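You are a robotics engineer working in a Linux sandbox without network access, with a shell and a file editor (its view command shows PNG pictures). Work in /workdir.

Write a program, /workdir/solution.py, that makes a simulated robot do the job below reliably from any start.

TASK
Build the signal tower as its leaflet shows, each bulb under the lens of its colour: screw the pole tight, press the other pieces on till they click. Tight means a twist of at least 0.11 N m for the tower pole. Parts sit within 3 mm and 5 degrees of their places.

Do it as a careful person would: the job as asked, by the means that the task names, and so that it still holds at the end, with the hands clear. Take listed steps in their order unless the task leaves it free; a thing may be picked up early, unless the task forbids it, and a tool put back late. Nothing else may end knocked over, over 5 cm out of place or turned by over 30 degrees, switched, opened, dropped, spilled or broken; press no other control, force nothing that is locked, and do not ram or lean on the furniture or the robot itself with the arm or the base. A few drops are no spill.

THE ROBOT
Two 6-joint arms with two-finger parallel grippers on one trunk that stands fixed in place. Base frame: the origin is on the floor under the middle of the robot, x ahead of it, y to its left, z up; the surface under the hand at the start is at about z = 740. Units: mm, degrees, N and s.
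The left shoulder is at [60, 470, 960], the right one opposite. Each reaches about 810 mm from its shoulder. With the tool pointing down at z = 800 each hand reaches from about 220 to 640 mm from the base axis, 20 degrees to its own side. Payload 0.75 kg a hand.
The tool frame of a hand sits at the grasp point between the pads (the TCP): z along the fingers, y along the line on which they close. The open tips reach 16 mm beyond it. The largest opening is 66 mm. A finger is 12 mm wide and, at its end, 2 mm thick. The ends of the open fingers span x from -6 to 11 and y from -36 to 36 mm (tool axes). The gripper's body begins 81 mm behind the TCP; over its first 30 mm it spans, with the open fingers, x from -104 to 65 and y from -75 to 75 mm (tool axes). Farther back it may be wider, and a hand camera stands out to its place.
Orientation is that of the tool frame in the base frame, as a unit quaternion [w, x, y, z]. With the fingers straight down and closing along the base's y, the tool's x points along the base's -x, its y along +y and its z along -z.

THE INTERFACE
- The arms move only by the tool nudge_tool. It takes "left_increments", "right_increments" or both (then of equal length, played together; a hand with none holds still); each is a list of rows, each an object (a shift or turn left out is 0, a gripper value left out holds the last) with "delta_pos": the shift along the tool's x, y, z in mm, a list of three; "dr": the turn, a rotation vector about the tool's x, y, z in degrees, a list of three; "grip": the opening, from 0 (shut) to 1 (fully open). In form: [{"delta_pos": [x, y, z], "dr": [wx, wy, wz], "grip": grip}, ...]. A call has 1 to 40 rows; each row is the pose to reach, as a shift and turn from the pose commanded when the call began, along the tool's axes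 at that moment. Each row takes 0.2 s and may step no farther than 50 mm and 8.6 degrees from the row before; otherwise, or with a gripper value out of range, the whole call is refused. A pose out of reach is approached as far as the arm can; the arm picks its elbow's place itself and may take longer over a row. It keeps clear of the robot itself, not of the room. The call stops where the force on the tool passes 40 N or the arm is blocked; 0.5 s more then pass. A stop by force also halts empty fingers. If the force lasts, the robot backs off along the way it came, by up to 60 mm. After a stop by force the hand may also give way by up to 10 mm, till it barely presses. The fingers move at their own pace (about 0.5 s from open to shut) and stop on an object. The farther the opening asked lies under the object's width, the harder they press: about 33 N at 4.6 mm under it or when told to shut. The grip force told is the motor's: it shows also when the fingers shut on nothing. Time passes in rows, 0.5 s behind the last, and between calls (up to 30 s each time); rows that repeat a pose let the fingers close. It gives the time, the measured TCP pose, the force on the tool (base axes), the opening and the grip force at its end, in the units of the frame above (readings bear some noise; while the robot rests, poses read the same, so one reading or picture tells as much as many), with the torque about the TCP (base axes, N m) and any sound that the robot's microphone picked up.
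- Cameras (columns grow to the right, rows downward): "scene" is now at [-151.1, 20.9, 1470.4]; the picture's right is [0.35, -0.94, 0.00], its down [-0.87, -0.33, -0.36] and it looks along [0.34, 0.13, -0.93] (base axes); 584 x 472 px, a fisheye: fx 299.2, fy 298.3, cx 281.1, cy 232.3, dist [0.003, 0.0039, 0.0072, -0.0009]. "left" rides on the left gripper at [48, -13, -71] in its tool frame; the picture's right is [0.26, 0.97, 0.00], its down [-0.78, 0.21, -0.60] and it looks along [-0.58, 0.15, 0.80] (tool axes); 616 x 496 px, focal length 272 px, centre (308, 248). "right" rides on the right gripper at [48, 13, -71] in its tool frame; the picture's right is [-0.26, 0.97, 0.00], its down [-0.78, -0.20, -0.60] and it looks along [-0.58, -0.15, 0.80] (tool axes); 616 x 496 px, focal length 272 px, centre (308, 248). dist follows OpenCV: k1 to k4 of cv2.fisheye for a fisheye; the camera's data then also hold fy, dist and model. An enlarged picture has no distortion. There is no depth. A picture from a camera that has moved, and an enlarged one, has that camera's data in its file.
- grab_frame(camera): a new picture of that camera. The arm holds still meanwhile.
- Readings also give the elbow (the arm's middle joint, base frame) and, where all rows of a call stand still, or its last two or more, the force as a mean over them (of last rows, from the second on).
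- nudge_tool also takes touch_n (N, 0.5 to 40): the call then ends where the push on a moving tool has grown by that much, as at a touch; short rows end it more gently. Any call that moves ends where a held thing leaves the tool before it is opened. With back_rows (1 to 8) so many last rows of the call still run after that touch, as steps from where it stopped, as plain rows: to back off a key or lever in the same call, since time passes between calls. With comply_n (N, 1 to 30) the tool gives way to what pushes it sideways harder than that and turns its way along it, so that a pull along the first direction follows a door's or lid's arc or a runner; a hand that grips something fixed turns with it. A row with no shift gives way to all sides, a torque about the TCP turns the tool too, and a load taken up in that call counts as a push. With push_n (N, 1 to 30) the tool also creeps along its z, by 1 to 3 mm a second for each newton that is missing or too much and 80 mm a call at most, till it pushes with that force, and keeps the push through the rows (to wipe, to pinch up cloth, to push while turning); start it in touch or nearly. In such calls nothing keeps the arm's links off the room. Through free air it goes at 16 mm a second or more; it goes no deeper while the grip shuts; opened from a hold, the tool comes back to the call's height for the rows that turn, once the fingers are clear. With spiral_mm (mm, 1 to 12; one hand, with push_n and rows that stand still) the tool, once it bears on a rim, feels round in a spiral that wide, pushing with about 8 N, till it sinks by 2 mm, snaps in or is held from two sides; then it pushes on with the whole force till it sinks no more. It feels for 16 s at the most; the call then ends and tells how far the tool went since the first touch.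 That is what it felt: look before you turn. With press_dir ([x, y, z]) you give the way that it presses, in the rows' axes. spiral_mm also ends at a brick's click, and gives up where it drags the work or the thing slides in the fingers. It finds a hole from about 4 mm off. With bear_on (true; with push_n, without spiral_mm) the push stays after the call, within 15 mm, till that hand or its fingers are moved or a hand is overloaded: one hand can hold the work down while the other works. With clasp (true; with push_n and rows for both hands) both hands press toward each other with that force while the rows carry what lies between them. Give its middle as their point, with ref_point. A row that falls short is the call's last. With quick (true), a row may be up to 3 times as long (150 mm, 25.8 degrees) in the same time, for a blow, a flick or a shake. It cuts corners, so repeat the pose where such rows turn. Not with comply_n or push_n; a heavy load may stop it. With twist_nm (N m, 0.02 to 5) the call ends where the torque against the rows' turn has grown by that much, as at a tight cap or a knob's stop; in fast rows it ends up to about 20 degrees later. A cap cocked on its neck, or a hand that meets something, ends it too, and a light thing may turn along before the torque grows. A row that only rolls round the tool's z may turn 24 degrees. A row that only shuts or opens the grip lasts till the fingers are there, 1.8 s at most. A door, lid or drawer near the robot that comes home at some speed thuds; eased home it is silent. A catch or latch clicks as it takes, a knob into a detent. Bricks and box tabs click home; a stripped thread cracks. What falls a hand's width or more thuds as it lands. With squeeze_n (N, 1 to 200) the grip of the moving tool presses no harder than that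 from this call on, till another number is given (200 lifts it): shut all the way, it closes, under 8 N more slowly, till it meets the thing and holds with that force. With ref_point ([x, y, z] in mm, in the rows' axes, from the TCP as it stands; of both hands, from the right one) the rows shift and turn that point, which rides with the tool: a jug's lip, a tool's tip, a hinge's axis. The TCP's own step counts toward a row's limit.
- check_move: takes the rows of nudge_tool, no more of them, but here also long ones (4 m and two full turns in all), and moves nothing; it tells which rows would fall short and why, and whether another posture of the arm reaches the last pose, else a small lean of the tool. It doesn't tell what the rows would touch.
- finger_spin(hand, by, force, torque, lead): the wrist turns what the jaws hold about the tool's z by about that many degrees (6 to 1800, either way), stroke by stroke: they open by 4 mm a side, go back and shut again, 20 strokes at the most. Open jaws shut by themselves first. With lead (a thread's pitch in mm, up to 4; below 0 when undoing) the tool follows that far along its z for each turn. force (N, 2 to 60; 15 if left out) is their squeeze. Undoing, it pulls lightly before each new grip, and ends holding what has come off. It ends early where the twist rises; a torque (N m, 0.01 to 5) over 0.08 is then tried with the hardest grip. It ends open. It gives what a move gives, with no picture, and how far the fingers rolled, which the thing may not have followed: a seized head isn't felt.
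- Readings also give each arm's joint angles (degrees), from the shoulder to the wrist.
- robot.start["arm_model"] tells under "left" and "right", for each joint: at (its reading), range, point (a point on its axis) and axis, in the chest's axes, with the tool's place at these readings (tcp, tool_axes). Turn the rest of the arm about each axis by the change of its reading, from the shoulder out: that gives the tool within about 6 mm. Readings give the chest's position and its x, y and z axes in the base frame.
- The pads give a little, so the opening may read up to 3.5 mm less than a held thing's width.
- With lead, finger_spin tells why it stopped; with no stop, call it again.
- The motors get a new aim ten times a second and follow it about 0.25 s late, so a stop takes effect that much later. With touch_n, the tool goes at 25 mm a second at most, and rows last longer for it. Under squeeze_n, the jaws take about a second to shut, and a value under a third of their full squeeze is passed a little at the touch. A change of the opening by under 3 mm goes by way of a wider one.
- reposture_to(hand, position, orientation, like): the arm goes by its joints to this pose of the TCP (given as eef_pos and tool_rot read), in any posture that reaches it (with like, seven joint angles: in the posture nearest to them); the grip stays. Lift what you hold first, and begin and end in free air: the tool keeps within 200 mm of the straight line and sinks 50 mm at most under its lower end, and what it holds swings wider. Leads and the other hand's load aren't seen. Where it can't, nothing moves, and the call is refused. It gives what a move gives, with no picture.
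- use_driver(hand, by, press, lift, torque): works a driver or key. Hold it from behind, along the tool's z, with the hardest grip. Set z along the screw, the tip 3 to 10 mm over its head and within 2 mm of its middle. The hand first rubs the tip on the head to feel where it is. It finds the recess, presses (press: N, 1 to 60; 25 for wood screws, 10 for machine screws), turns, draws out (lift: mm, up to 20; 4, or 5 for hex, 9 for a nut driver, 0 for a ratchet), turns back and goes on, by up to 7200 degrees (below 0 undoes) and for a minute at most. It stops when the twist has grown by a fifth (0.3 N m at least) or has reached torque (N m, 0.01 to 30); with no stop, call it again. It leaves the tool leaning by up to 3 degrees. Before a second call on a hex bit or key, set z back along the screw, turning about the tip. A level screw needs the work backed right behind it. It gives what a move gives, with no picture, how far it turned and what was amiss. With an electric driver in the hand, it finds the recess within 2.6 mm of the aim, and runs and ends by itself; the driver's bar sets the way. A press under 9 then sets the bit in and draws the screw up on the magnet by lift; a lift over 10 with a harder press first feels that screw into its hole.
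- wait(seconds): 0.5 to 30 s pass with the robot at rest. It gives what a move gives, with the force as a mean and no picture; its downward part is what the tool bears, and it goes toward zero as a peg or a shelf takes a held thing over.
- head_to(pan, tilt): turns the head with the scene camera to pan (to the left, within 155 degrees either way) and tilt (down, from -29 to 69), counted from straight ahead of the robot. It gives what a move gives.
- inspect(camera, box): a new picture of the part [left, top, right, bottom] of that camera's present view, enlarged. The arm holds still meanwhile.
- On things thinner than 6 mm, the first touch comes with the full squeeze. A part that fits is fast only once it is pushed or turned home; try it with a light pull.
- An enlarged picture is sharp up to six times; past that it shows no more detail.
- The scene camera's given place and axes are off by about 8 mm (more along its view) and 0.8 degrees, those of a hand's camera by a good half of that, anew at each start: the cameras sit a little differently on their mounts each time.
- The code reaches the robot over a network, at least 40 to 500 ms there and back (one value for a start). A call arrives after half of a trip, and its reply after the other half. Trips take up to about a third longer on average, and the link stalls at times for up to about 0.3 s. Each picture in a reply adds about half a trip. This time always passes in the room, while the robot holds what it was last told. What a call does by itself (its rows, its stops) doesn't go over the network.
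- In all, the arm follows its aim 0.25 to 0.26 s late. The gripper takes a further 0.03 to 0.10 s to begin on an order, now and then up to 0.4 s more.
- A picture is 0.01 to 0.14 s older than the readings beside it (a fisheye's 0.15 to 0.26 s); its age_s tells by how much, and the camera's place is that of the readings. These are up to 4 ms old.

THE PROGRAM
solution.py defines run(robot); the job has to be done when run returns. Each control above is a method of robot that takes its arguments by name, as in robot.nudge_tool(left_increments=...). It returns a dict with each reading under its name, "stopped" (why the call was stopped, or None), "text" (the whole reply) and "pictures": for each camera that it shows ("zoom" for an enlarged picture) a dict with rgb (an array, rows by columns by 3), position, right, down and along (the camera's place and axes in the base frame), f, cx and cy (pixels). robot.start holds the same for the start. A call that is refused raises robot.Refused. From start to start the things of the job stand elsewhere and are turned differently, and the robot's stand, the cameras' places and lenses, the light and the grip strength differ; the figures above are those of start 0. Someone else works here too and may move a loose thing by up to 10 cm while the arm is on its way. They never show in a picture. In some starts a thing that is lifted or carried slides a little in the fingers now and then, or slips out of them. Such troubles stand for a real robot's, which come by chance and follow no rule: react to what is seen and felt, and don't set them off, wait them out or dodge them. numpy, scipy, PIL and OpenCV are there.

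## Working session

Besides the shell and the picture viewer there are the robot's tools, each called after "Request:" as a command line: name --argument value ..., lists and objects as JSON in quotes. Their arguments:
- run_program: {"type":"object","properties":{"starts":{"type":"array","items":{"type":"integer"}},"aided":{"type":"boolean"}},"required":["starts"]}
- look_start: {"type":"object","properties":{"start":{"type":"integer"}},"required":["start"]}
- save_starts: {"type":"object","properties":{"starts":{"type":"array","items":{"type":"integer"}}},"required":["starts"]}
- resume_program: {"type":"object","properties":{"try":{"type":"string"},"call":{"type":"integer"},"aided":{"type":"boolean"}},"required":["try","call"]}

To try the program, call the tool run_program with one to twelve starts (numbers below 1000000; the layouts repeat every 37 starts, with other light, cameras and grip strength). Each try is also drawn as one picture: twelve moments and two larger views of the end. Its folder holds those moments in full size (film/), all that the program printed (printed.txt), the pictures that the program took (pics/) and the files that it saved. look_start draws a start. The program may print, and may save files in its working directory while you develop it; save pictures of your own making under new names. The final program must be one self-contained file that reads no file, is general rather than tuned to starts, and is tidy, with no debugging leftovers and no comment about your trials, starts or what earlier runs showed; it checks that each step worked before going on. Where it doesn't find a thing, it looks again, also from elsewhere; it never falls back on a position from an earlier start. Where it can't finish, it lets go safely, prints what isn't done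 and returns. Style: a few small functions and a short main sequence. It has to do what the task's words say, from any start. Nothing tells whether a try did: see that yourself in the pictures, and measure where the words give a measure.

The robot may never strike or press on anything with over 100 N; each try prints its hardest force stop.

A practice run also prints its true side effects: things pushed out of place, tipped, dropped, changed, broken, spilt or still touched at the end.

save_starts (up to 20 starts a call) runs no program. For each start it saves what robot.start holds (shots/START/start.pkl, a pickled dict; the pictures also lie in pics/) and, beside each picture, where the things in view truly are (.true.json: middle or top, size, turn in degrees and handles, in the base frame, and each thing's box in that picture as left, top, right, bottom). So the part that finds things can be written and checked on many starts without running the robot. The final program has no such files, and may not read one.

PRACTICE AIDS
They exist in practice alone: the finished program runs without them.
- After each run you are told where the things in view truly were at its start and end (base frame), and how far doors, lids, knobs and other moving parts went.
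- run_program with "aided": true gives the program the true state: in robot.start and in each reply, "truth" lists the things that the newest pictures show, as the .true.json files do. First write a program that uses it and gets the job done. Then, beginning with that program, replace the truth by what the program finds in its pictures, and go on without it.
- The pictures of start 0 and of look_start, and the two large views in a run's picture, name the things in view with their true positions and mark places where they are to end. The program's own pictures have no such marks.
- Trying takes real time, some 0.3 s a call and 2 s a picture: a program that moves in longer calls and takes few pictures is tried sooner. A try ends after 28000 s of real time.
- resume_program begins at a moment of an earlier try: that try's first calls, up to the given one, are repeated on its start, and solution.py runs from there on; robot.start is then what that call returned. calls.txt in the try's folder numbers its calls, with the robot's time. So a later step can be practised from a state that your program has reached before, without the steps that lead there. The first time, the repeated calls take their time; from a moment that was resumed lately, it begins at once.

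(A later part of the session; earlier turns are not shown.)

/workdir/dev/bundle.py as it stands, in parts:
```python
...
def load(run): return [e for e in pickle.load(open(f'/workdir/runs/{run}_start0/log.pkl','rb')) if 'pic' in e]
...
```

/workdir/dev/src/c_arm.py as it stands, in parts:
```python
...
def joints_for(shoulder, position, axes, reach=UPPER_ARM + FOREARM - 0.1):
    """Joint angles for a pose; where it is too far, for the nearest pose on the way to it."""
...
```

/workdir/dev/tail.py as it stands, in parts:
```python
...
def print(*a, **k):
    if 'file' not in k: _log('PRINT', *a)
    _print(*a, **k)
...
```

View /workdir/runs/027_start6/film.png

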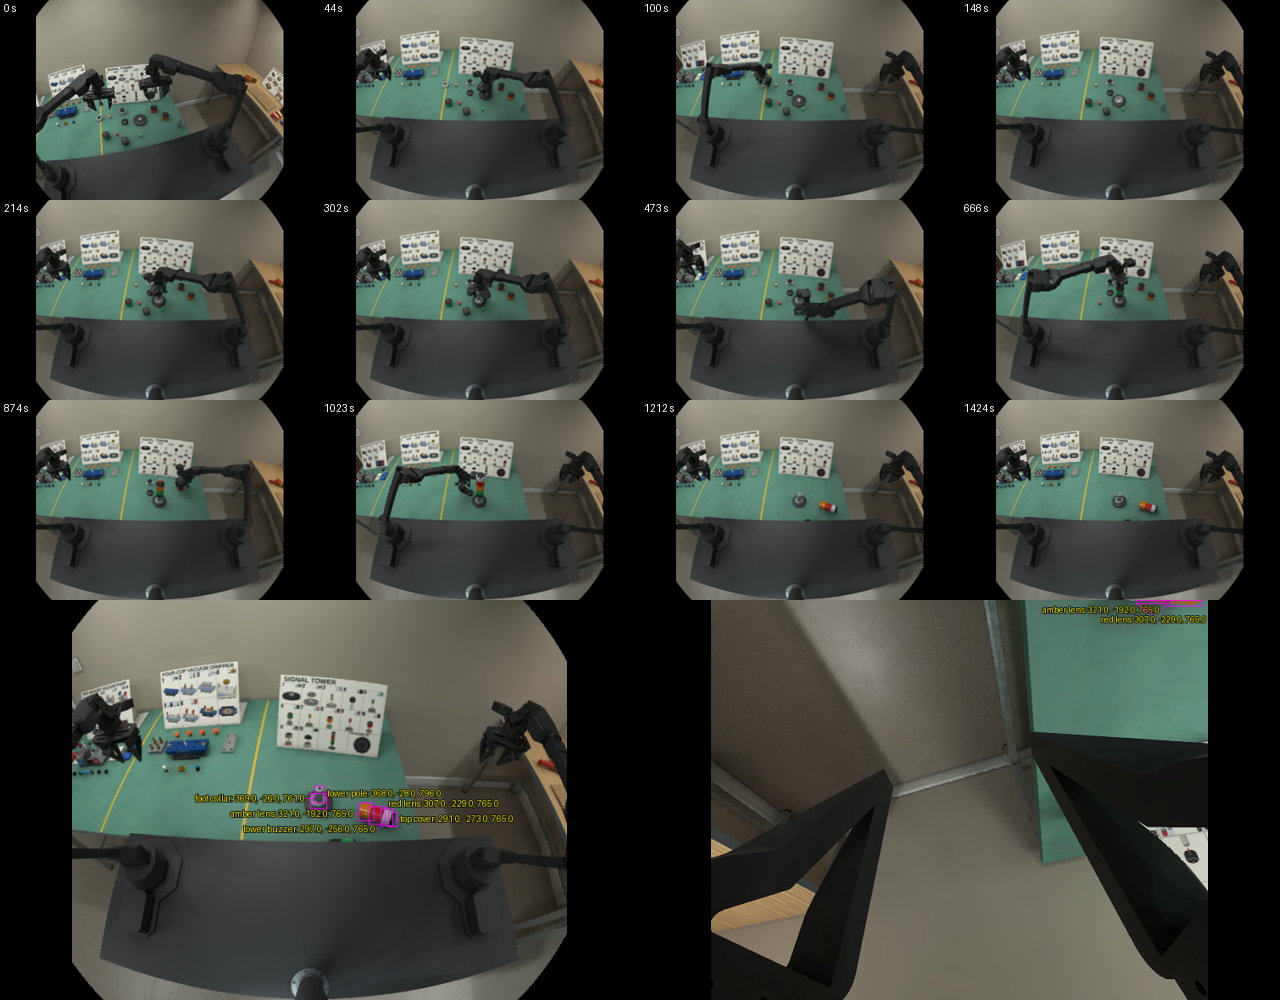

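```bash
cd /workdir; sed -n '/MOUNT  buzzer/,$p' runs/027_start2/log.txt | grep -v -E "level_by|DRIFT" | cut -c1-190 | head -120
```

```text
#330 t593 c98 MOUNT  buzzer
#330 t593 c98 SIGHT_TOWER  right 28 30
#333 t603 c101    fit tower sc 0.71 moved [-5.8  4.7 -0. ] tilt 0.3 base [409.6  41.1 740. ] foot(414 35 740 t0)
#333 t603 c101 PICK  right buzzer R
#335 t609 c102    fit buzzer sc 0.72 moved [-0.8  0.8 -0.5] tilt 0.8 base [513.5 -32.4 739.5] buzzer(513 -33 740 t0)
#336 t612 c102    settle r n1 miss [ 2.2 -0.1 -1.4] lag [-0.4 -1.5 -8.4]
#337 t612 c102    fit buzzer sc 0.74 moved [ 0.4 -0.2  0.4] tilt 0.1 base [512.6 -31.9 740. ] buzzer(513 -33 740 t0)
#339 t616 c103    settle r n2 miss [ 1.6 -1.4  1.6] lag [ 4.6 -0.4 -1. ]
#340 t616 c103    fit buzzer sc 0.75 moved [ 0.3 -0.4  0. ] tilt 0.0 base [512.9 -32.2 740. ] buzzer(513 -33 740 t0)
#341 t619 c103    settle r n1 miss [-0.2  1.  -0.9] lag [ 3.5  0.9 -2.1]
#342 t619 c104    fit buzzer sc 0.75 moved [0.4 0.3 0.1] tilt 0.0 base [513.4 -31.9 740.1] buzzer(513 -33 740 t0)
#343 t621 c104    settle r n1 miss [1.9 0.4 0.2] lag [ 4.4  1.1 -1.8]
#344 t622 c104    grip r 0 w 48.6 gf 33.0 read [513.2 -31.4 764. ]
#345 t624 c104    glide r miss [4.9 1.7 9. ] turn [ 0.6 -1.3 -0.1]
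#346 t624 c105    fit buzzer sc 0.74 moved [-0.6  0.2  1.2] tilt 0.1 base [509.4 -32.7 767.9] buzzer(509 -34 767 t1)
#346 t624 c105 PUT_ON  right 28
#347 t627 c105    !!  stopped in row 8 (right hand): the held thing left the tool; the comma ['heard: thud']
#347 t627 c105 PRINT Trouble: the right arm was stopped: stopped in row 8 (right hand): the held thing left the tool; the commanded pose is now the measured one.
#347 t627 c105 EMPTY_HANDS 
#349 t630 c105    glide l miss [ 2.  -3.8  1.2] turn [ 1.2  0.2 -0.1]
#351 t632 c105    grip r 1 w 65.8 gf 0.1 read [ 508.   -31.5 1008.9]
#352 t634 c105    glide r miss [-3.5  1.9 12.1] turn [ 0.5 -1.2 -0.1]
#358 t642 c112 found {'foot': array([413.,  29.]), 'cover': array([331.,  -6.]), 'buzzer': array([480., -21.])} missing []
#358 t642 c112 MOUNT  buzzer
#358 t642 c116 SIGHT_TOWER  right 36 30
#360 t657 c118    fit tower sc 0.71 moved [-4.   6.7  0.5] tilt 0.1 base [408.3  42.7 740.5] foot(414 35 740 t0)
#360 t657 c118 PICK  right buzzer R
#362 t664 c119    fit buzzer sc 0.45 moved [-4.8  0.6 -2.9] tilt 1.2 base [474.5 -13.2 737.1] buzzer(472 -14 740 t180)
#363 t668 c119    settle r n1 miss [-0.3  1.6 -0.8] lag [-2.8  0.2  1. ]
#364 t668 c120    fit buzzer sc 0.43 moved [ 0.7 -0.1  0.8] tilt 0.5 base [473.8 -14.7 737.4] buzzer(472 -14 740 t180)
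#366 t672 c120    settle r n2 miss [ 0.4 -1.  -0.1] lag [0.8 1.7 6. ]
#367 t672 c121    fit buzzer sc 0.46 moved [-0.1  1.   5.3] tilt 1.2 base [473.6 -14.5 742.5] buzzer(472 -14 740 t180)
#368 t674 c121    settle r n1 miss [2.3 1.  0.1] lag [1.9 2.4 6.6]
#369 t674 c122    fit buzzer sc 0.46 moved [0.1 0.2 0.3] tilt 0.0 base [473.6 -13.4 743.1] buzzer(472 -14 740 t180)
#370 t676 c122    settle r n1 miss [ 0.5 -0.1 -0.4] lag [1.4 2.2 6.6]
#371 t678 c122    grip r 0 w 48.6 gf 33.0 read [474.2 -13.7 767.1]
#372 t679 c122    glide r miss [ 4.4  2.2 16.1] turn [ 1.1 -1.5 -0.2]
#373 t679 c123    fit buzzer sc 0.42 moved [ 0.8  0.  -0.2] tilt 0.2 base [470.3 -15.8 761.9] buzzer(469 -17 758 t178)
#373 t679 c123    fit buzzer sc 0.39 moved [ 0.7 -0.6  5.9] tilt 1.8 base [470.2 -16.  757. ] buzzer(469 -17 758 t178)
#373 t679 c124    fit buzzer sc 0.31 moved [ 0.3 -0.2 -0.2] tilt 1.3 base [469.9 -16.4 740. ] buzzer(469 -17 758 t178)
#373 t679 c124 PUT_ON  right 36
#375 t686 c125    fit buzzer sc 0.46 moved [ 0.6 -0.   0.1] tilt 0.2 base [413.5  43.4 992.2] buzzer(417 39 984 t178)
#375 t686 c125    fit buzzer sc 0.41 moved [ 0.3 -0.2  5.7] tilt 0.7 base [413.3  43.3 986.8] buzzer(417 39 984 t178)
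#375 t686 c126    fit buzzer sc 0.35 moved [ 0.3 -0.3  1.1] tilt 0.1 base [413.1  43.1 971.2] buzzer(417 39 984 t178)
#375 t686 c128    fit tower sc 0.61 moved [ 3.  -1.8  0.5] tilt 0.5 base [412.7  39.6 740.9] foot(414 35 740 t0)
#377 t694 c128    settle r n2 miss [ 0.2  1.2 -3.3] lag [-1.8  2.  -0.5]
#378 t694 c128    fit buzzer sc 0.45 moved [ 0.6 -0.  -0.3] tilt 0.1 base [411.3  39.7 992. ] buzzer(414 35 985 t180)
#378 t694 c129    fit buzzer sc 0.42 moved [ 0.4 -0.1  5.3] tilt 0.8 base [411.3  39.8 986.5] buzzer(414 35 985 t180)
#378 t694 c129    fit buzzer sc 0.38 moved [ 0.5  0.8 -0.5] tilt 2.0 base [410.7  40.5 969.7] buzzer(414 35 985 t180)
#378 t694 c131    fit tower sc 0.62 moved [-0.4 -0.5 -0.3] tilt 0.2 base [410.9  41.  740.6] foot(414 35 740 t0)
#381 t704 c131 PRINT Trouble: the right hand meets something on its way down.
#381 t704 c131 EMPTY_HANDS 
#383 t707 c131    glide l miss [ 1.2 -3.5  0.8] turn [ 1.   0.4 -0.1]
#384 t709 c131    glide r miss [ 0.4  0.  11.6] turn [ 0.5 -0.9 -0.1]
#384 t709 c131 PUT_BACK  right
#384 t709 c131 SET_DOWN  right [479. -14. 740.] R
#386 t714 c132    fit buzzer sc 0.44 moved [ 1.1  0.6 -0.7] tilt 0.4 base [482.9 -13.5 792.2] buzzer(481 -15 789 t179)
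#386 t714 c133    fit buzzer sc 0.40 moved [1.1 0.4 4.9] tilt 0.4 base [482.9 -13.5 786.8] buzzer(481 -15 789 t179)
#386 t714 c133    fit buzzer sc 0.31 moved [ 0.9  1.  -0.8] tilt 1.8 base [482.7 -13.5 770.1] buzzer(481 -15 789 t179)
#387 t718 c133    settle r n1 miss [ 1.5  1.1 -0.4] lag [-2.3  0.2  2.6]
#388 t719 c133    press r 0N read [477.5 -15.5 779.2] held [477.3 -15.1 755.9] F [4.7 3.6 3.2] T [-0.16, 0.21, 0.16]
#389 t720 c133    press r 0N read [476.  -16.3 771.4] held [475.6 -16.  748.1] F [-5.  -4.3  2.7] T [-0.12, 0.18, 0.17]
#390 t721 c133    press r 0N read [475.9 -16.  766.9] held [475.5 -15.6 743.6] F [-13.3 -10.8   6.4] T [-0.09, 0.04, 0.1]
#391 t723 c133    press r 0N read [476.9 -14.5 766.7] held [476.6 -13.9 743.4] F [-10.3 -10.8   9.9] T [-0.16, 0.16, 0.19]
#393 t725 c133    grip r 1 w 66.0 gf 0.1 read [476.9 -13.7 763. ]
#394 t727 c133    glide r miss [ 2.5  0.9 15.9] turn [ 0.6 -1.1 -0.2]
#396 t730 c133    glide r miss [ 1.3  1.  14.6] turn [ 0.5 -1.  -0.3]
#402 t740 c139 found {'foot': array([413.,  28.]), 'cover': array([331.,  -6.]), 'buzzer': array([484., -20.])} missing []
#402 t740 c139 MOUNT  buzzer
#402 t740 c143 SIGHT_TOWER  right 36 30
#404 t755 c145    fit tower sc 0.71 moved [-4.7  6.8  0.1] tilt 0.5 base [405.6  42.7 740.1] foot(414 35 740 t0)
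#404 t755 c145 PICK  right buzzer R
#406 t761 c146    fit buzzer sc 0.44 moved [-4.7  0.5 -2.7] tilt 1.3 base [478.5 -12.3 737.3] buzzer(476 -13 740 t180)
#407 t765 c146    settle r n1 miss [0.8 1.4 0.2] lag [-2.3  0.5  3.4]
#408 t765 c147    fit buzzer sc 0.43 moved [0.4 0.2 0.7] tilt 0.4 base [477.6 -13.7 737.4] buzzer(476 -13 740 t180)
#410 t768 c147    settle r n2 miss [-0.3 -1.3  0.8] lag [0.8 1.4 7.8]
#411 t768 c148    fit buzzer sc 0.45 moved [0.4 1.1 5.6] tilt 1.2 base [477.9 -13.3 742.8] buzzer(476 -13 740 t180)
#412 t771 c148    settle r n1 miss [ 2.1  0.6 -1.5] lag [1.9 1.7 6.5]
#413 t771 c149    fit buzzer sc 0.45 moved [ 0.3  0.2 -0.3] tilt 0.0 base [478.1 -12.3 742.9] buzzer(476 -13 740 t180)
#414 t773 c149    settle r n1 miss [ 1.4  1.1 -0.2] lag [2.1 2.4 7.1]
#415 t775 c149    grip r 0 w 48.8 gf 32.5 read [478.  -13.6 766.7]
#416 t776 c149    glide r miss [ 3.   1.2 14.6] turn [ 0.7 -1.  -0.3]
#417 t776 c150    fit buzzer sc 0.41 moved [-0.3 -0.2  0.3] tilt 0.2 base [475.5 -13.6 763.8] buzzer(474 -15 760 t178)
#417 t776 c150    fit buzzer sc 0.39 moved [-0.4 -0.6  5.9] tilt 0.9 base [475.4 -13.7 758.3] buzzer(474 -15 760 t178)
#417 t776 c151    fit buzzer sc 0.31 moved [-0.7 -0.3  0.3] tilt 1.6 base [475.1 -14.2 741.8] buzzer(474 -15 760 t178)
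#417 t776 c151 PUT_ON  right 36
#418 t780 c151    !!  stopped in row 8 (right hand): the held thing left the tool; the comma []
#418 t780 c151 PRINT Trouble: the right arm was stopped: stopped in row 8 (right hand): the held thing left the tool; the commanded pose is now the measured one.
#418 t780 c151 EMPTY_HANDS 
#420 t783 c151    glide l miss [ 1.2 -3.3  1.2] turn [ 1.  -0.3 -0.2]
#422 t785 c151    grip r 1 w 66.0 gf 0.0 read [473.  -19.  977.9]
#423 t787 c151    glide r miss [-0.5 -1.2  7.9] turn [-0.1 -0.1  0.2]
#429 t795 c158 found {'foot': array([413.,  28.]), 'cover': array([331.,  -6.])} missing ['buzzer']
#431 t807 c167 found {'foot': array([403.,  41.])} missing ['buzzer', 'cover']
#433 t818 c172 found {} missing ['foot', 'buzzer', 'cover']
#436 t829 c179 found {'foot': array([413.,  40.]), 'cover': array([329.,   4.])} missing ['buzzer']
#438 t839 c185 found {'foot': array([413.,  43.])} missing ['buzzer', 'cover']
#441 t851 c185 found {} missing ['foot', 'buzzer', 'cover']
#444 t859 c186 found {} missing ['foot', 'buzzer', 'cover']
#446 t863 c187 found {} missing ['foot', 'buzzer', 'cover']
#447 t867 c187 MOUNT  buzzer
#447 t867 c187 PRINT Trouble: the buzzer is nowhere to be seen.
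#447 t867 c187 EMPTY_HANDS 
#449 t870 c187    glide l miss [ 1.8 -2.6  2. ] turn [ 1.4 -0.2 -0. ]
#451 t872 c187    glide r miss [ 3.5 -1.   7.7] turn [-1.   0.4  0. ]
#451 t872 c187 PRINT Not done: g failed. Not mounted: buzzer, cover.
#453 t875 c187 END
```

```bash
cd /workdir; for k in 0 1 2 3 4 5 6 7 8 9; do echo -n "$k: "; grep -E "heard|MOUNT|PRESS_FROM" runs/027_start$k/log.txt | head -40 | sed -E "s/.*MOUNT  (.*)/|\1/; s/.*PRESS_FROM_SIDE  (.*)/|SIDE \1/; s/^#([0-9]+).*heard: (.*)'\]/\2/" | tr '\n' ' ' | sed 's/snap/S/g; s/pop/POP/g'; echo; done; for k in 1 3 5 7 8 9; do echo == $k; sed -n '/MAKE_FAST/,$p' runs/027_start$k/log.txt | grep -v -E "level_by|DRIFT" | cut -c1-170 | tail -12; done
```

```text
0: |collar |pole |housing S |green bulb S |green lens S |amber bulb S |amber lens S |red bulb S, POP |red lens S |buzzer S |cover S |SIDE housing |SIDE housing S 
1: |collar |pole |housing S |green bulb S |green lens S |amber bulb POP, S |amber lens S |red bulb S |red lens S |buzzer S |cover S |SIDE housing S 
2: |collar |pole |housing S |green bulb S |green lens S |amber bulb S, POP |amber lens S |red bulb S |red lens S |buzzer thud |buzzer |buzzer |buzzer 
3: |collar |pole |housing S |green bulb S |green lens S |amber bulb POP S |amber lens S |red bulb S |red lens S |buzzer S |cover S |SIDE housing S 
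4: |collar |pole |housing S |green bulb S POP |green lens S |amber bulb S |amber lens S |red bulb S |red lens S, POP |buzzer S |cover S |SIDE housing S |SIDE housing POP |SIDE housing S |SIDE green lens POP S |SIDE amber lens POP |SIDE red lens |SIDE buzzer |SIDE cover |SIDE housing S |SIDE housing POP |SIDE housing 
5: |collar |pole |housing S |green bulb S |green lens S, POP |amber bulb S |amber lens S |red bulb S |red lens S |buzzer S |cover S |SIDE housing S 
6: |collar |pole |housing S |green bulb |green bulb S, POP |green lens S |amber bulb S |amber lens S |red bulb S |red lens S |buzzer S |cover S POP POP, S thud |SIDE housing |SIDE housing |SIDE housing |SIDE housing 
7: |collar |pole |housing S |green bulb S |green lens S |amber bulb S |amber lens S |red bulb S |red lens S |buzzer S |cover |cover S 
8: |collar |collar |pole |housing S |green bulb S |green lens S |amber bulb POP S |amber lens S |red bulb S |red lens S |buzzer S |cover S |SIDE housing S 
9: |collar |pole |housing S |green bulb S |green lens S |amber bulb POP S |amber lens S |red bulb S |red lens S |buzzer S |cover S |SIDE housing S 
== 1
#479 t954 c224    fit tower sc 0.54 moved [-0.2 -0.1 -0.1] tilt 0.1 base [420.2  41.9 737.2] foot(419 41 740 t0)
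#480 t957 c224    settle l n1 miss [ 0.6 -0.5 -0.5] lag [ 0.5  0.5 -8.3]
#481 t957 c226    fit tower sc 0.49 moved [ 0.3  0.3 -0.4] tilt 0.1 base [420.3  42.4 736.8] foot(419 41 740 t0)
#482 t959 c226    settle l n1 miss [ 0.6  0.5 -0.8] lag [ 0.6  1.1 -8.2]
#483 t962 c226    grip l 0 w 49.1 gf 9.3 read [420.7  44.9 831.9]
#484 t963 c226    press l 3N read [420.6  44.9 831.9] held [417.6  28.3 819.5] F [-1.1  2.6  2.6] T [0.0, 0.03, -0.02]
#485 t964 c226    !!   ['heard: snap']
#485 t964 c226    press l 6N read [420.8  44.7 831.8] held [417.7  28.1 819.4] F [-4.8  7.3  7.9] T [-0.37, 0.19, -0.3]
#487 t967 c226    grip l 1 w 66.2 gf 0.1 read [420.5  44.8 832.1]
#488 t970 c226    glide l miss [ 1.6  1.9 -2. ] turn [ 0.9 -0.2  0.4]
#488 t970 c226 PRINT The signal tower is built.
#489 t976 c226 END
== 3
#468 t864 c156    fit tower sc 0.61 moved [-0.2  0.  -0.2] tilt 0.1 base [323.5  -2.5 742. ] foot(318 0 740 t0)
#469 t867 c156    settle r n1 miss [-0.6 -0.7 -0.9] lag [ 0.3  0.  -7.6]
#470 t867 c157    fit tower sc 0.58 moved [ 0.  -0.4  0.3] tilt 0.2 base [323.3  -1.7 742.3] foot(318 0 740 t0)
#473 t871 c157    settle r n3 miss [ 0.6 -0.7  2.2] lag [ 0.2 -1.4 -3.6]
#474 t874 c157    grip r 0 w 49.2 gf 9.1 read [324.2  -4.7 834.9]
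#475 t875 c157    press r 3N read [324.5  -4.3 834.8] held [317.3  14.  823.4] F [ 0.5 -2.2  2.8] T [0.13, 0.04, 0.27]
#476 t876 c157    !!   ['heard: snap']
#476 t876 c157    press r 6N read [324.6  -3.5 834. ] held [317.5  14.8 822.5] F [-0.4 -3.4  7.2] T [0.19, 0.17, 0.21]
#478 t878 c157    grip r 1 w 65.7 gf 0.0 read [324.8  -2.7 834.7]
#479 t881 c157    glide r miss [ 2.4 -0.4 -1. ] turn [-0.5 -0.6 -0.1]
#479 t881 c157 PRINT The signal tower is built.
#480 t888 c157 END
== 5
#447 t943 c184    fit tower sc 0.62 moved [-0.8 -0.1  0.3] tilt 0.1 base [390.7  44.9 741.6] foot(380 42 740 t0)
#448 t947 c184    settle l n1 miss [-0.3 -0.   1. ] lag [ 0.6  0.8 -5.8]
#449 t947 c185    fit tower sc 0.57 moved [-0.5  0.4  0.1] tilt 0.1 base [390.   45.4 741.7] foot(380 42 740 t0)
#452 t952 c185    settle l n3 miss [ 1.1 -0.5  5.2] lag [0.7 0.8 2.6]
#453 t955 c185    grip l 0 w 49.5 gf 8.2 read [390.9  48.9 831.6]
#454 t956 c185    press l 3N read [391.4  48.6 831.4] held [387.2  31.1 821.4] F [-2.3  2.8  3.5] T [-0.13, 0.04, -0.29]
#455 t958 c185    !!   ['heard: snap']
#455 t958 c185    press l 6N read [391.6  48.1 830.6] held [387.5  30.6 820.5] F [-1.1  2.3  7.1] T [-0.25, 0.15, -0.24]
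#457 t960 c185    grip l 1 w 65.9 gf 0.0 read [391.1  47.9 830.9]
#458 t963 c185    glide l miss [ 1.5  1.8 -2.5] turn [ 0.6 -0.2  0. ]
#458 t963 c185 PRINT The signal tower is built.
#459 t970 c185 END
== 7
#434 t926 c141 MAKE_FAST 
#434 t926 c141 PRINT The signal tower is built.
#435 t930 c141 END
== 8
#493 t963 c175    fit tower sc 0.63 moved [ 0.2 -0.3 -0.1] tilt 0.1 base [304.9  49.7 725.5] foot(319 52 740 t0)
#494 t966 c175    settle l n1 miss [ 0.8 -0.3 -0.5] lag [ 0.9  0.4 -7. ]
#495 t966 c177    fit tower sc 0.56 moved [-0.   0.3  0.5] tilt 0.2 base [305.2  49.4 726. ] foot(319 52 740 t0)
#496 t968 c177    settle l n1 miss [ 0.3  0.3 -0.2] lag [ 1.1  0.7 -6.7]
#497 t971 c177    grip l 0 w 49.2 gf 9.6 read [306.3  52.1 819.9]
#498 t972 c177    press l 3N read [306.5  51.8 820. ] held [300.8  35.2 810.2] F [ 2.9 -0.7  0.4] T [-0.21, 0.17, -0.22]
#499 t973 c177    !!   ['heard: snap']
#499 t973 c177    press l 6N read [306.6  51.7 819.9] held [300.9  35.1 810.1] F [2.4 0.6 5.4] T [-0.36, 0.14, -0.28]
#501 t976 c177    grip l 1 w 65.9 gf 0.2 read [306.   51.8 820.1]
#502 t978 c177    glide l miss [ 1.6  0.9 -2.3] turn [ 0.5 -0.4  0. ]
#502 t978 c177 PRINT The signal tower is built.
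#503 t985 c177 END
== 9
#486 t883 c159    fit tower sc 0.61 moved [ 0.2  0.2 -0.1] tilt 0.2 base [393.1  -7.3 746.2] foot(384 -4 740 t0)
#487 t886 c159    settle r n1 miss [0.9 0.2 0.4] lag [ 0.9 -1.2 -7.6]
#488 t886 c161    fit tower sc 0.57 moved [-0.3 -0.4  0.5] tilt 0.1 base [392.9  -7.  746.7] foot(384 -4 740 t0)
#489 t888 c161    settle r n1 miss [ 0.3 -0.4  0.9] lag [ 1.3 -1.3 -6.7]
#490 t890 c161    grip r 0 w 48.8 gf 7.9 read [393.8  -9.1 840.2]
#491 t891 c161    press r 3N read [393.8  -9.1 840.2] held [386.8  16.2 824. ] F [-6.1 -7.4  3.5] T [-0.06, 0.03, -0.02]
#492 t893 c161    !!   ['heard: snap']
#492 t893 c161    press r 6N read [393.8  -9.  840.2] held [386.8  16.3 824. ] F [-5.1 -5.9  7.3] T [0.13, 0.03, -0.06]
#494 t895 c161    grip r 1 w 65.8 gf 0.1 read [393.2  -8.3 841.4]
#495 t898 c161    glide r miss [ 2.9 -2.8 -2.8] turn [-1.1 -0.2 -0.4]
#495 t898 c161 PRINT The signal tower is built.
#496 t905 c161 END
```

```bash
cd /workdir; cat dev/load.py; cat > /tmp/mv.py <<'E'
import sys
exec(open('dev/load.py').read())
run,a,b=sys.argv[1],int(sys.argv[2]),int(sys.argv[3])
M=pickle.load(open(f'runs/{run}/moves.pkl','rb'))
r=pickle.load(open('shots/0/start.pkl','rb'))
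for m in M:
    if a<=m['n']<=b:
        sh=np.add(r['chest position'],r['arm_model'][m['side']]['point'][1])
        ja,jr=joints_for(sh,*m['aim']),joints_for(sh,*m['read'])
        print(m['n'],'t%.1f'%m['t'],m['chain'][1:3],'aim',m['aim'][0],'read',m['read'][0],'J',jr,'lag',np.round(ja-jr,2).tolist(),'F',m['F'])
E
python /tmp/mv.py 027_start6 476 498
```

```text
import pickle,sys,glob,os,time
for f in sorted(glob.glob('/workdir/dev/src/*.py')): exec(compile(open(f).read(),f,'exec'))
sys.path.insert(0,'/workdir/dev'); from mont import mont
np.set_printoptions(suppress=True,precision=1,linewidth=220)
TN={'foot':'tower foot','collar':'foot collar','pole':'tower pole','housing':'terminal housing','buzzer':'tower buzzer','cover':'top cover'}
def truth_of(n):
    T=pickle.load(open(f'/workdir/shots/{n%37}/T.pkl','rb'))
    return {p.name:on_table(T[TN.get(p.name,p.name)]['centre']) for p in PARTS if TN.get(p.name,p.name) in T}
def draw(view, items, scale=1, gamma=0.7):
    im = (255 * (view.rgb[..., ::-1] / 255.) ** gamma).astype(np.uint8)
    im = cv2.resize(im, None, fx=scale, fy=scale, interpolation=cv2.INTER_CUBIC)
    for P, col in items:
        for u, v in (view.pixels(P) + 0.5) * scale - 0.5:
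            if abs(u) < 5000 and abs(v) < 5000: cv2.circle(im, (int(u * 16), int(v * 16)), 10, col, -1, cv2.LINE_AA, 4)
    return im
476 t1041.2 ['travel', 'put_on'] aim [ 366.   -25.9 1051.3] read [ 368.7  -26.3 1039.2] J [-56.3 -43.1  32.   -5.3  81.7   1. ] lag [-0.31, -1.52, 0.64, 0.33, -0.59, -0.26] F [14.3, -20.3, 7.0]
478 t1046.6 ['settle', 'g'] aim [ 363.1  -24.9 1055.4] read [ 363.1  -23.5 1063.1] J [-56.9 -46.6  34.2  -4.6  80.1   0.4] lag [-0.09, 0.32, 0.86, 0.02, -0.78, 0.07] F [-10.0, 13.0, -6.4]
479 t1048.9 ['settle', 'g'] aim [ 365.4  -27.1 1034.8] read [ 364.3  -26.1 1046.3] J [-56.9 -45.3  34.9  -4.7  79.4   0.7] lag [0.14, 0.72, 0.8, -0.34, -0.71, 0.25] F [1.9, -4.1, 5.5]
481 t1053.0 ['settle', 'g'] aim [ 366.3  -26.3 1022. ] read [ 365.7  -26.9 1032.1] J [-56.6 -45.   37.   -5.2  77.6   1.1] lag [0.07, 0.25, 1.36, 0.01, -0.94, 0.21] F [3.0, -5.6, 6.5]
482 t1055.5 ['settle', 'g'] aim [ 366.1  -25.4 1022.8] read [ 366.2  -25.1 1029.7] J [-56.5 -45.5  38.4  -5.1  76.7   1.3] lag [-0.03, 0.34, 0.62, 0.01, -0.43, -0.01] F [0.0, -1.0, 1.5]
483 t1058.0 ['settle', 'g'] aim [ 365.3  -25.8 1026. ] read [ 363.2  -24.5 1031. ] J [-56.8 -46.1  39.1  -5.   76.5   1. ] lag [0.12, 0.81, -0.51, -0.04, 0.02, 0.1] F [1.0, -0.1, 1.8]
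485 t1062.2 ['settle', 'g'] aim [ 368.8  -26.9 1027.9] read [ 366.7  -26.6 1041.7] J [-56.5 -45.   35.1  -5.4  78.9   1.2] lag [0.19, 0.77, 1.12, -0.11, -0.95, 0.2] F [1.1, -2.5, 4.4]
486 t1064.6 ['settle', 'g'] aim [ 368.7  -25.9 1019.4] read [ 368.3  -25.6 1029.8] J [-56.2 -45.   37.3  -5.8  77.2   1.3] lag [0.01, 0.62, 0.75, 0.02, -0.54, 0.16] F [4.2, -6.0, 5.9]
487 t1067.2 ['settle', 'g'] aim [ 367.5  -26.2 1022.3] read [ 367.4  -26.1 1031.9] J [-56.3 -45.   36.9  -5.6  77.6   1.3] lag [0.02, 0.47, 0.85, -0.06, -0.53, 0.17] F [4.2, -4.0, 6.1]
489 t1071.5 ['settle', 'g'] aim [ 366.4  -26.3 1023.5] read [ 366.6  -26.3 1036.9] J [-56.6 -44.8  35.6  -4.9  78.7   1. ] lag [0.03, 0.4, 1.7, -0.18, -1.13, 0.21] F [1.7, -3.9, 6.8]
490 t1074.0 ['settle', 'g'] aim [ 365.6  -26.2 1020.6] read [ 364.8  -26.4 1024.6] J [-56.8 -44.7  37.6  -5.   77.4   0.9] lag [0.14, 0.09, 0.59, -0.23, -0.53, 0.3] F [8.1, -11.5, 8.3]
491 t1076.4 ['settle', 'g'] aim [ 366.5  -26.2 1029.6] read [ 366.3  -27.3 1037.8] J [-56.6 -45.5  37.   -5.3  77.1   1.2] lag [0.07, 0.61, 0.25, 0.01, 0.3, 0.09] F [10.5, -16.9, 16.0]
493 t1080.5 ['settle', 'g'] aim [ 366.9  -26.5 1027.1] read [ 367.4  -25.9 1034.8] J [-56.4 -44.5  35.4  -5.3  78.9   1. ] lag [-0.03, 0.41, 0.63, -0.14, -0.39, 0.15] F [3.1, -4.5, 5.1]
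494 t1083.0 ['settle', 'g'] aim [ 366.4  -27.6 1027.3] read [ 366.1  -30.6 1038.3] J [-56.7 -44.3  34.8  -5.6  78.4   1. ] lag [0.18, 0.13, 1.58, -0.0, -0.42, 0.23] F [10.4, -16.1, 15.5]
495 t1085.5 ['settle', 'g'] aim [ 366.9  -24.8 1024.4] read [ 366.7  -26.8 1038. ] J [-56.4 -44.7  35.2  -5.6  78.9   1.1] lag [0.11, 0.11, 2.15, 0.02, -1.1, 0.25] F [4.6, -8.8, 12.8]
497 t1089.8 ['settle', 'g'] aim [ 367.6  -25.6 1032.4] read [ 367.4  -25.2 1039.6] J [-56.3 -42.7  31.   -5.5  83.    0.8] lag [0.06, -0.05, 1.44, -0.23, -1.15, 0.28] F [-0.5, 0.9, 0.6]
498 t1092.3 ['settle', 'g'] aim [ 367.3  -27.9 1038.6] read [ 366.7  -27.7 1045.3] J [-56.3 -43.3  31.3  -6.   82.    0.9] lag [0.07, 0.23, 0.79, -0.1, -0.57, 0.2] F [0.6, -1.7, 3.3]
```

```bash
cd /workdir; cat > /tmp/lag.py <<'E'
import sys
exec(open('dev/load.py').read())
np.set_printoptions(precision=2)
r=pickle.load(open('shots/0/start.pkl','rb'))
for k in range(10):
  M=pickle.load(open(f'runs/{sys.argv[1]}_start{k}/moves.pkl','rb'))
  for side in ('left','right'):
    sh=np.add(r['chest position'],r['arm_model'][side]['point'][1]); L=[]
    for m in M:
        if m['side']==side and m['chain'][1]=='settle' and len(m['poses'])>=7 and 'line_up' in m['chain']:
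            L.append(joints_for(sh,*m['aim'])-joints_for(sh,*m['read']))
    L=np.array(L)
    if len(L)>8: print(k,side[0],len(L),'  '.join('%5.2f %5.2f %5.2f'%tuple(np.percentile(L[:,j],[10,50,90]))+' |' for j in (0,1,2,4)))
E
python /tmp/lag.py 027
```

```text
0 l 28  0.10  0.15  0.26 |   0.78  1.06  1.45 |  -1.63 -0.83 -0.37 |   0.19  0.45  0.85 |
0 r 28  0.01  0.10  0.14 |  -0.05  0.39  1.13 |  -0.24  0.35  0.73 |  -0.53 -0.26  0.19 |
1 l 31 -0.06  0.05  0.19 |   0.47  1.06  1.32 |  -0.42  0.10  0.45 |  -0.35 -0.12  0.30 |
1 r 35 -0.19 -0.14 -0.06 |  -0.23  0.09  0.46 |  -0.40  0.16  0.51 |  -0.48 -0.10  0.27 |
2 l 25  0.02  0.11  0.17 |   0.12  0.93  1.19 |  -0.12  0.25  0.46 |  -0.48 -0.22  0.09 |
2 r 13  0.05  0.11  0.37 |   0.39  0.75  1.51 |  -0.55 -0.31  0.46 |   0.06  0.31  1.37 |
3 l 22  0.00  0.09  0.18 |   0.50  0.70  0.83 |   0.22  0.41  0.75 |  -0.51 -0.32 -0.09 |
3 r 26  0.07  0.14  0.20 |   0.21  0.90  1.16 |  -0.19  0.16  0.57 |  -0.37 -0.12  0.23 |
4 r 67  0.04  0.12  0.19 |   0.13  0.57  0.94 |   0.25  0.53  0.83 |  -0.73 -0.50 -0.13 |
5 l 37 -0.01  0.08  0.19 |   0.15  0.96  1.09 |  -0.19  0.10  0.50 |  -0.43 -0.00  0.31 |
5 r 14  0.20  0.27  0.34 |   0.66  0.85  1.06 |  -0.05  0.21  0.48 |  -0.50 -0.28  0.14 |
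6 l 73 -0.09 -0.01  0.11 |   0.18  0.56  0.95 |   0.06  0.63  1.24 |  -0.95 -0.53 -0.14 |
6 r 28 -0.02  0.11  0.24 |   0.30  0.43  0.65 |  -0.28  0.13  0.63 |  -0.44 -0.03  0.33 |
7 l 27  0.06  0.16  0.29 |   0.67  0.96  1.08 |   0.04  0.20  0.38 |  -0.24 -0.09  0.12 |
7 r 23 -0.09  0.01  0.15 |   0.53  0.80  1.03 |  -0.20 -0.01  0.30 |  -0.11  0.04  0.29 |
8 l 18  0.11  0.18  0.29 |   0.66  0.91  1.03 |  -0.03  0.21  0.41 |  -0.28 -0.17  0.12 |
8 r 42  0.07  0.33  0.45 |  -0.59 -0.19  0.01 |   0.58  0.95  1.48 |  -0.70 -0.40 -0.08 |
9 l 23 -0.06  0.05  0.17 |   0.44  0.82  1.01 |  -0.02  0.25  0.51 |  -0.65 -0.46 -0.17 |
9 r 39  0.02  0.09  0.20 |   0.05  1.02  1.61 |  -0.99 -0.44  0.78 |  -0.45  0.49  0.79 |
```

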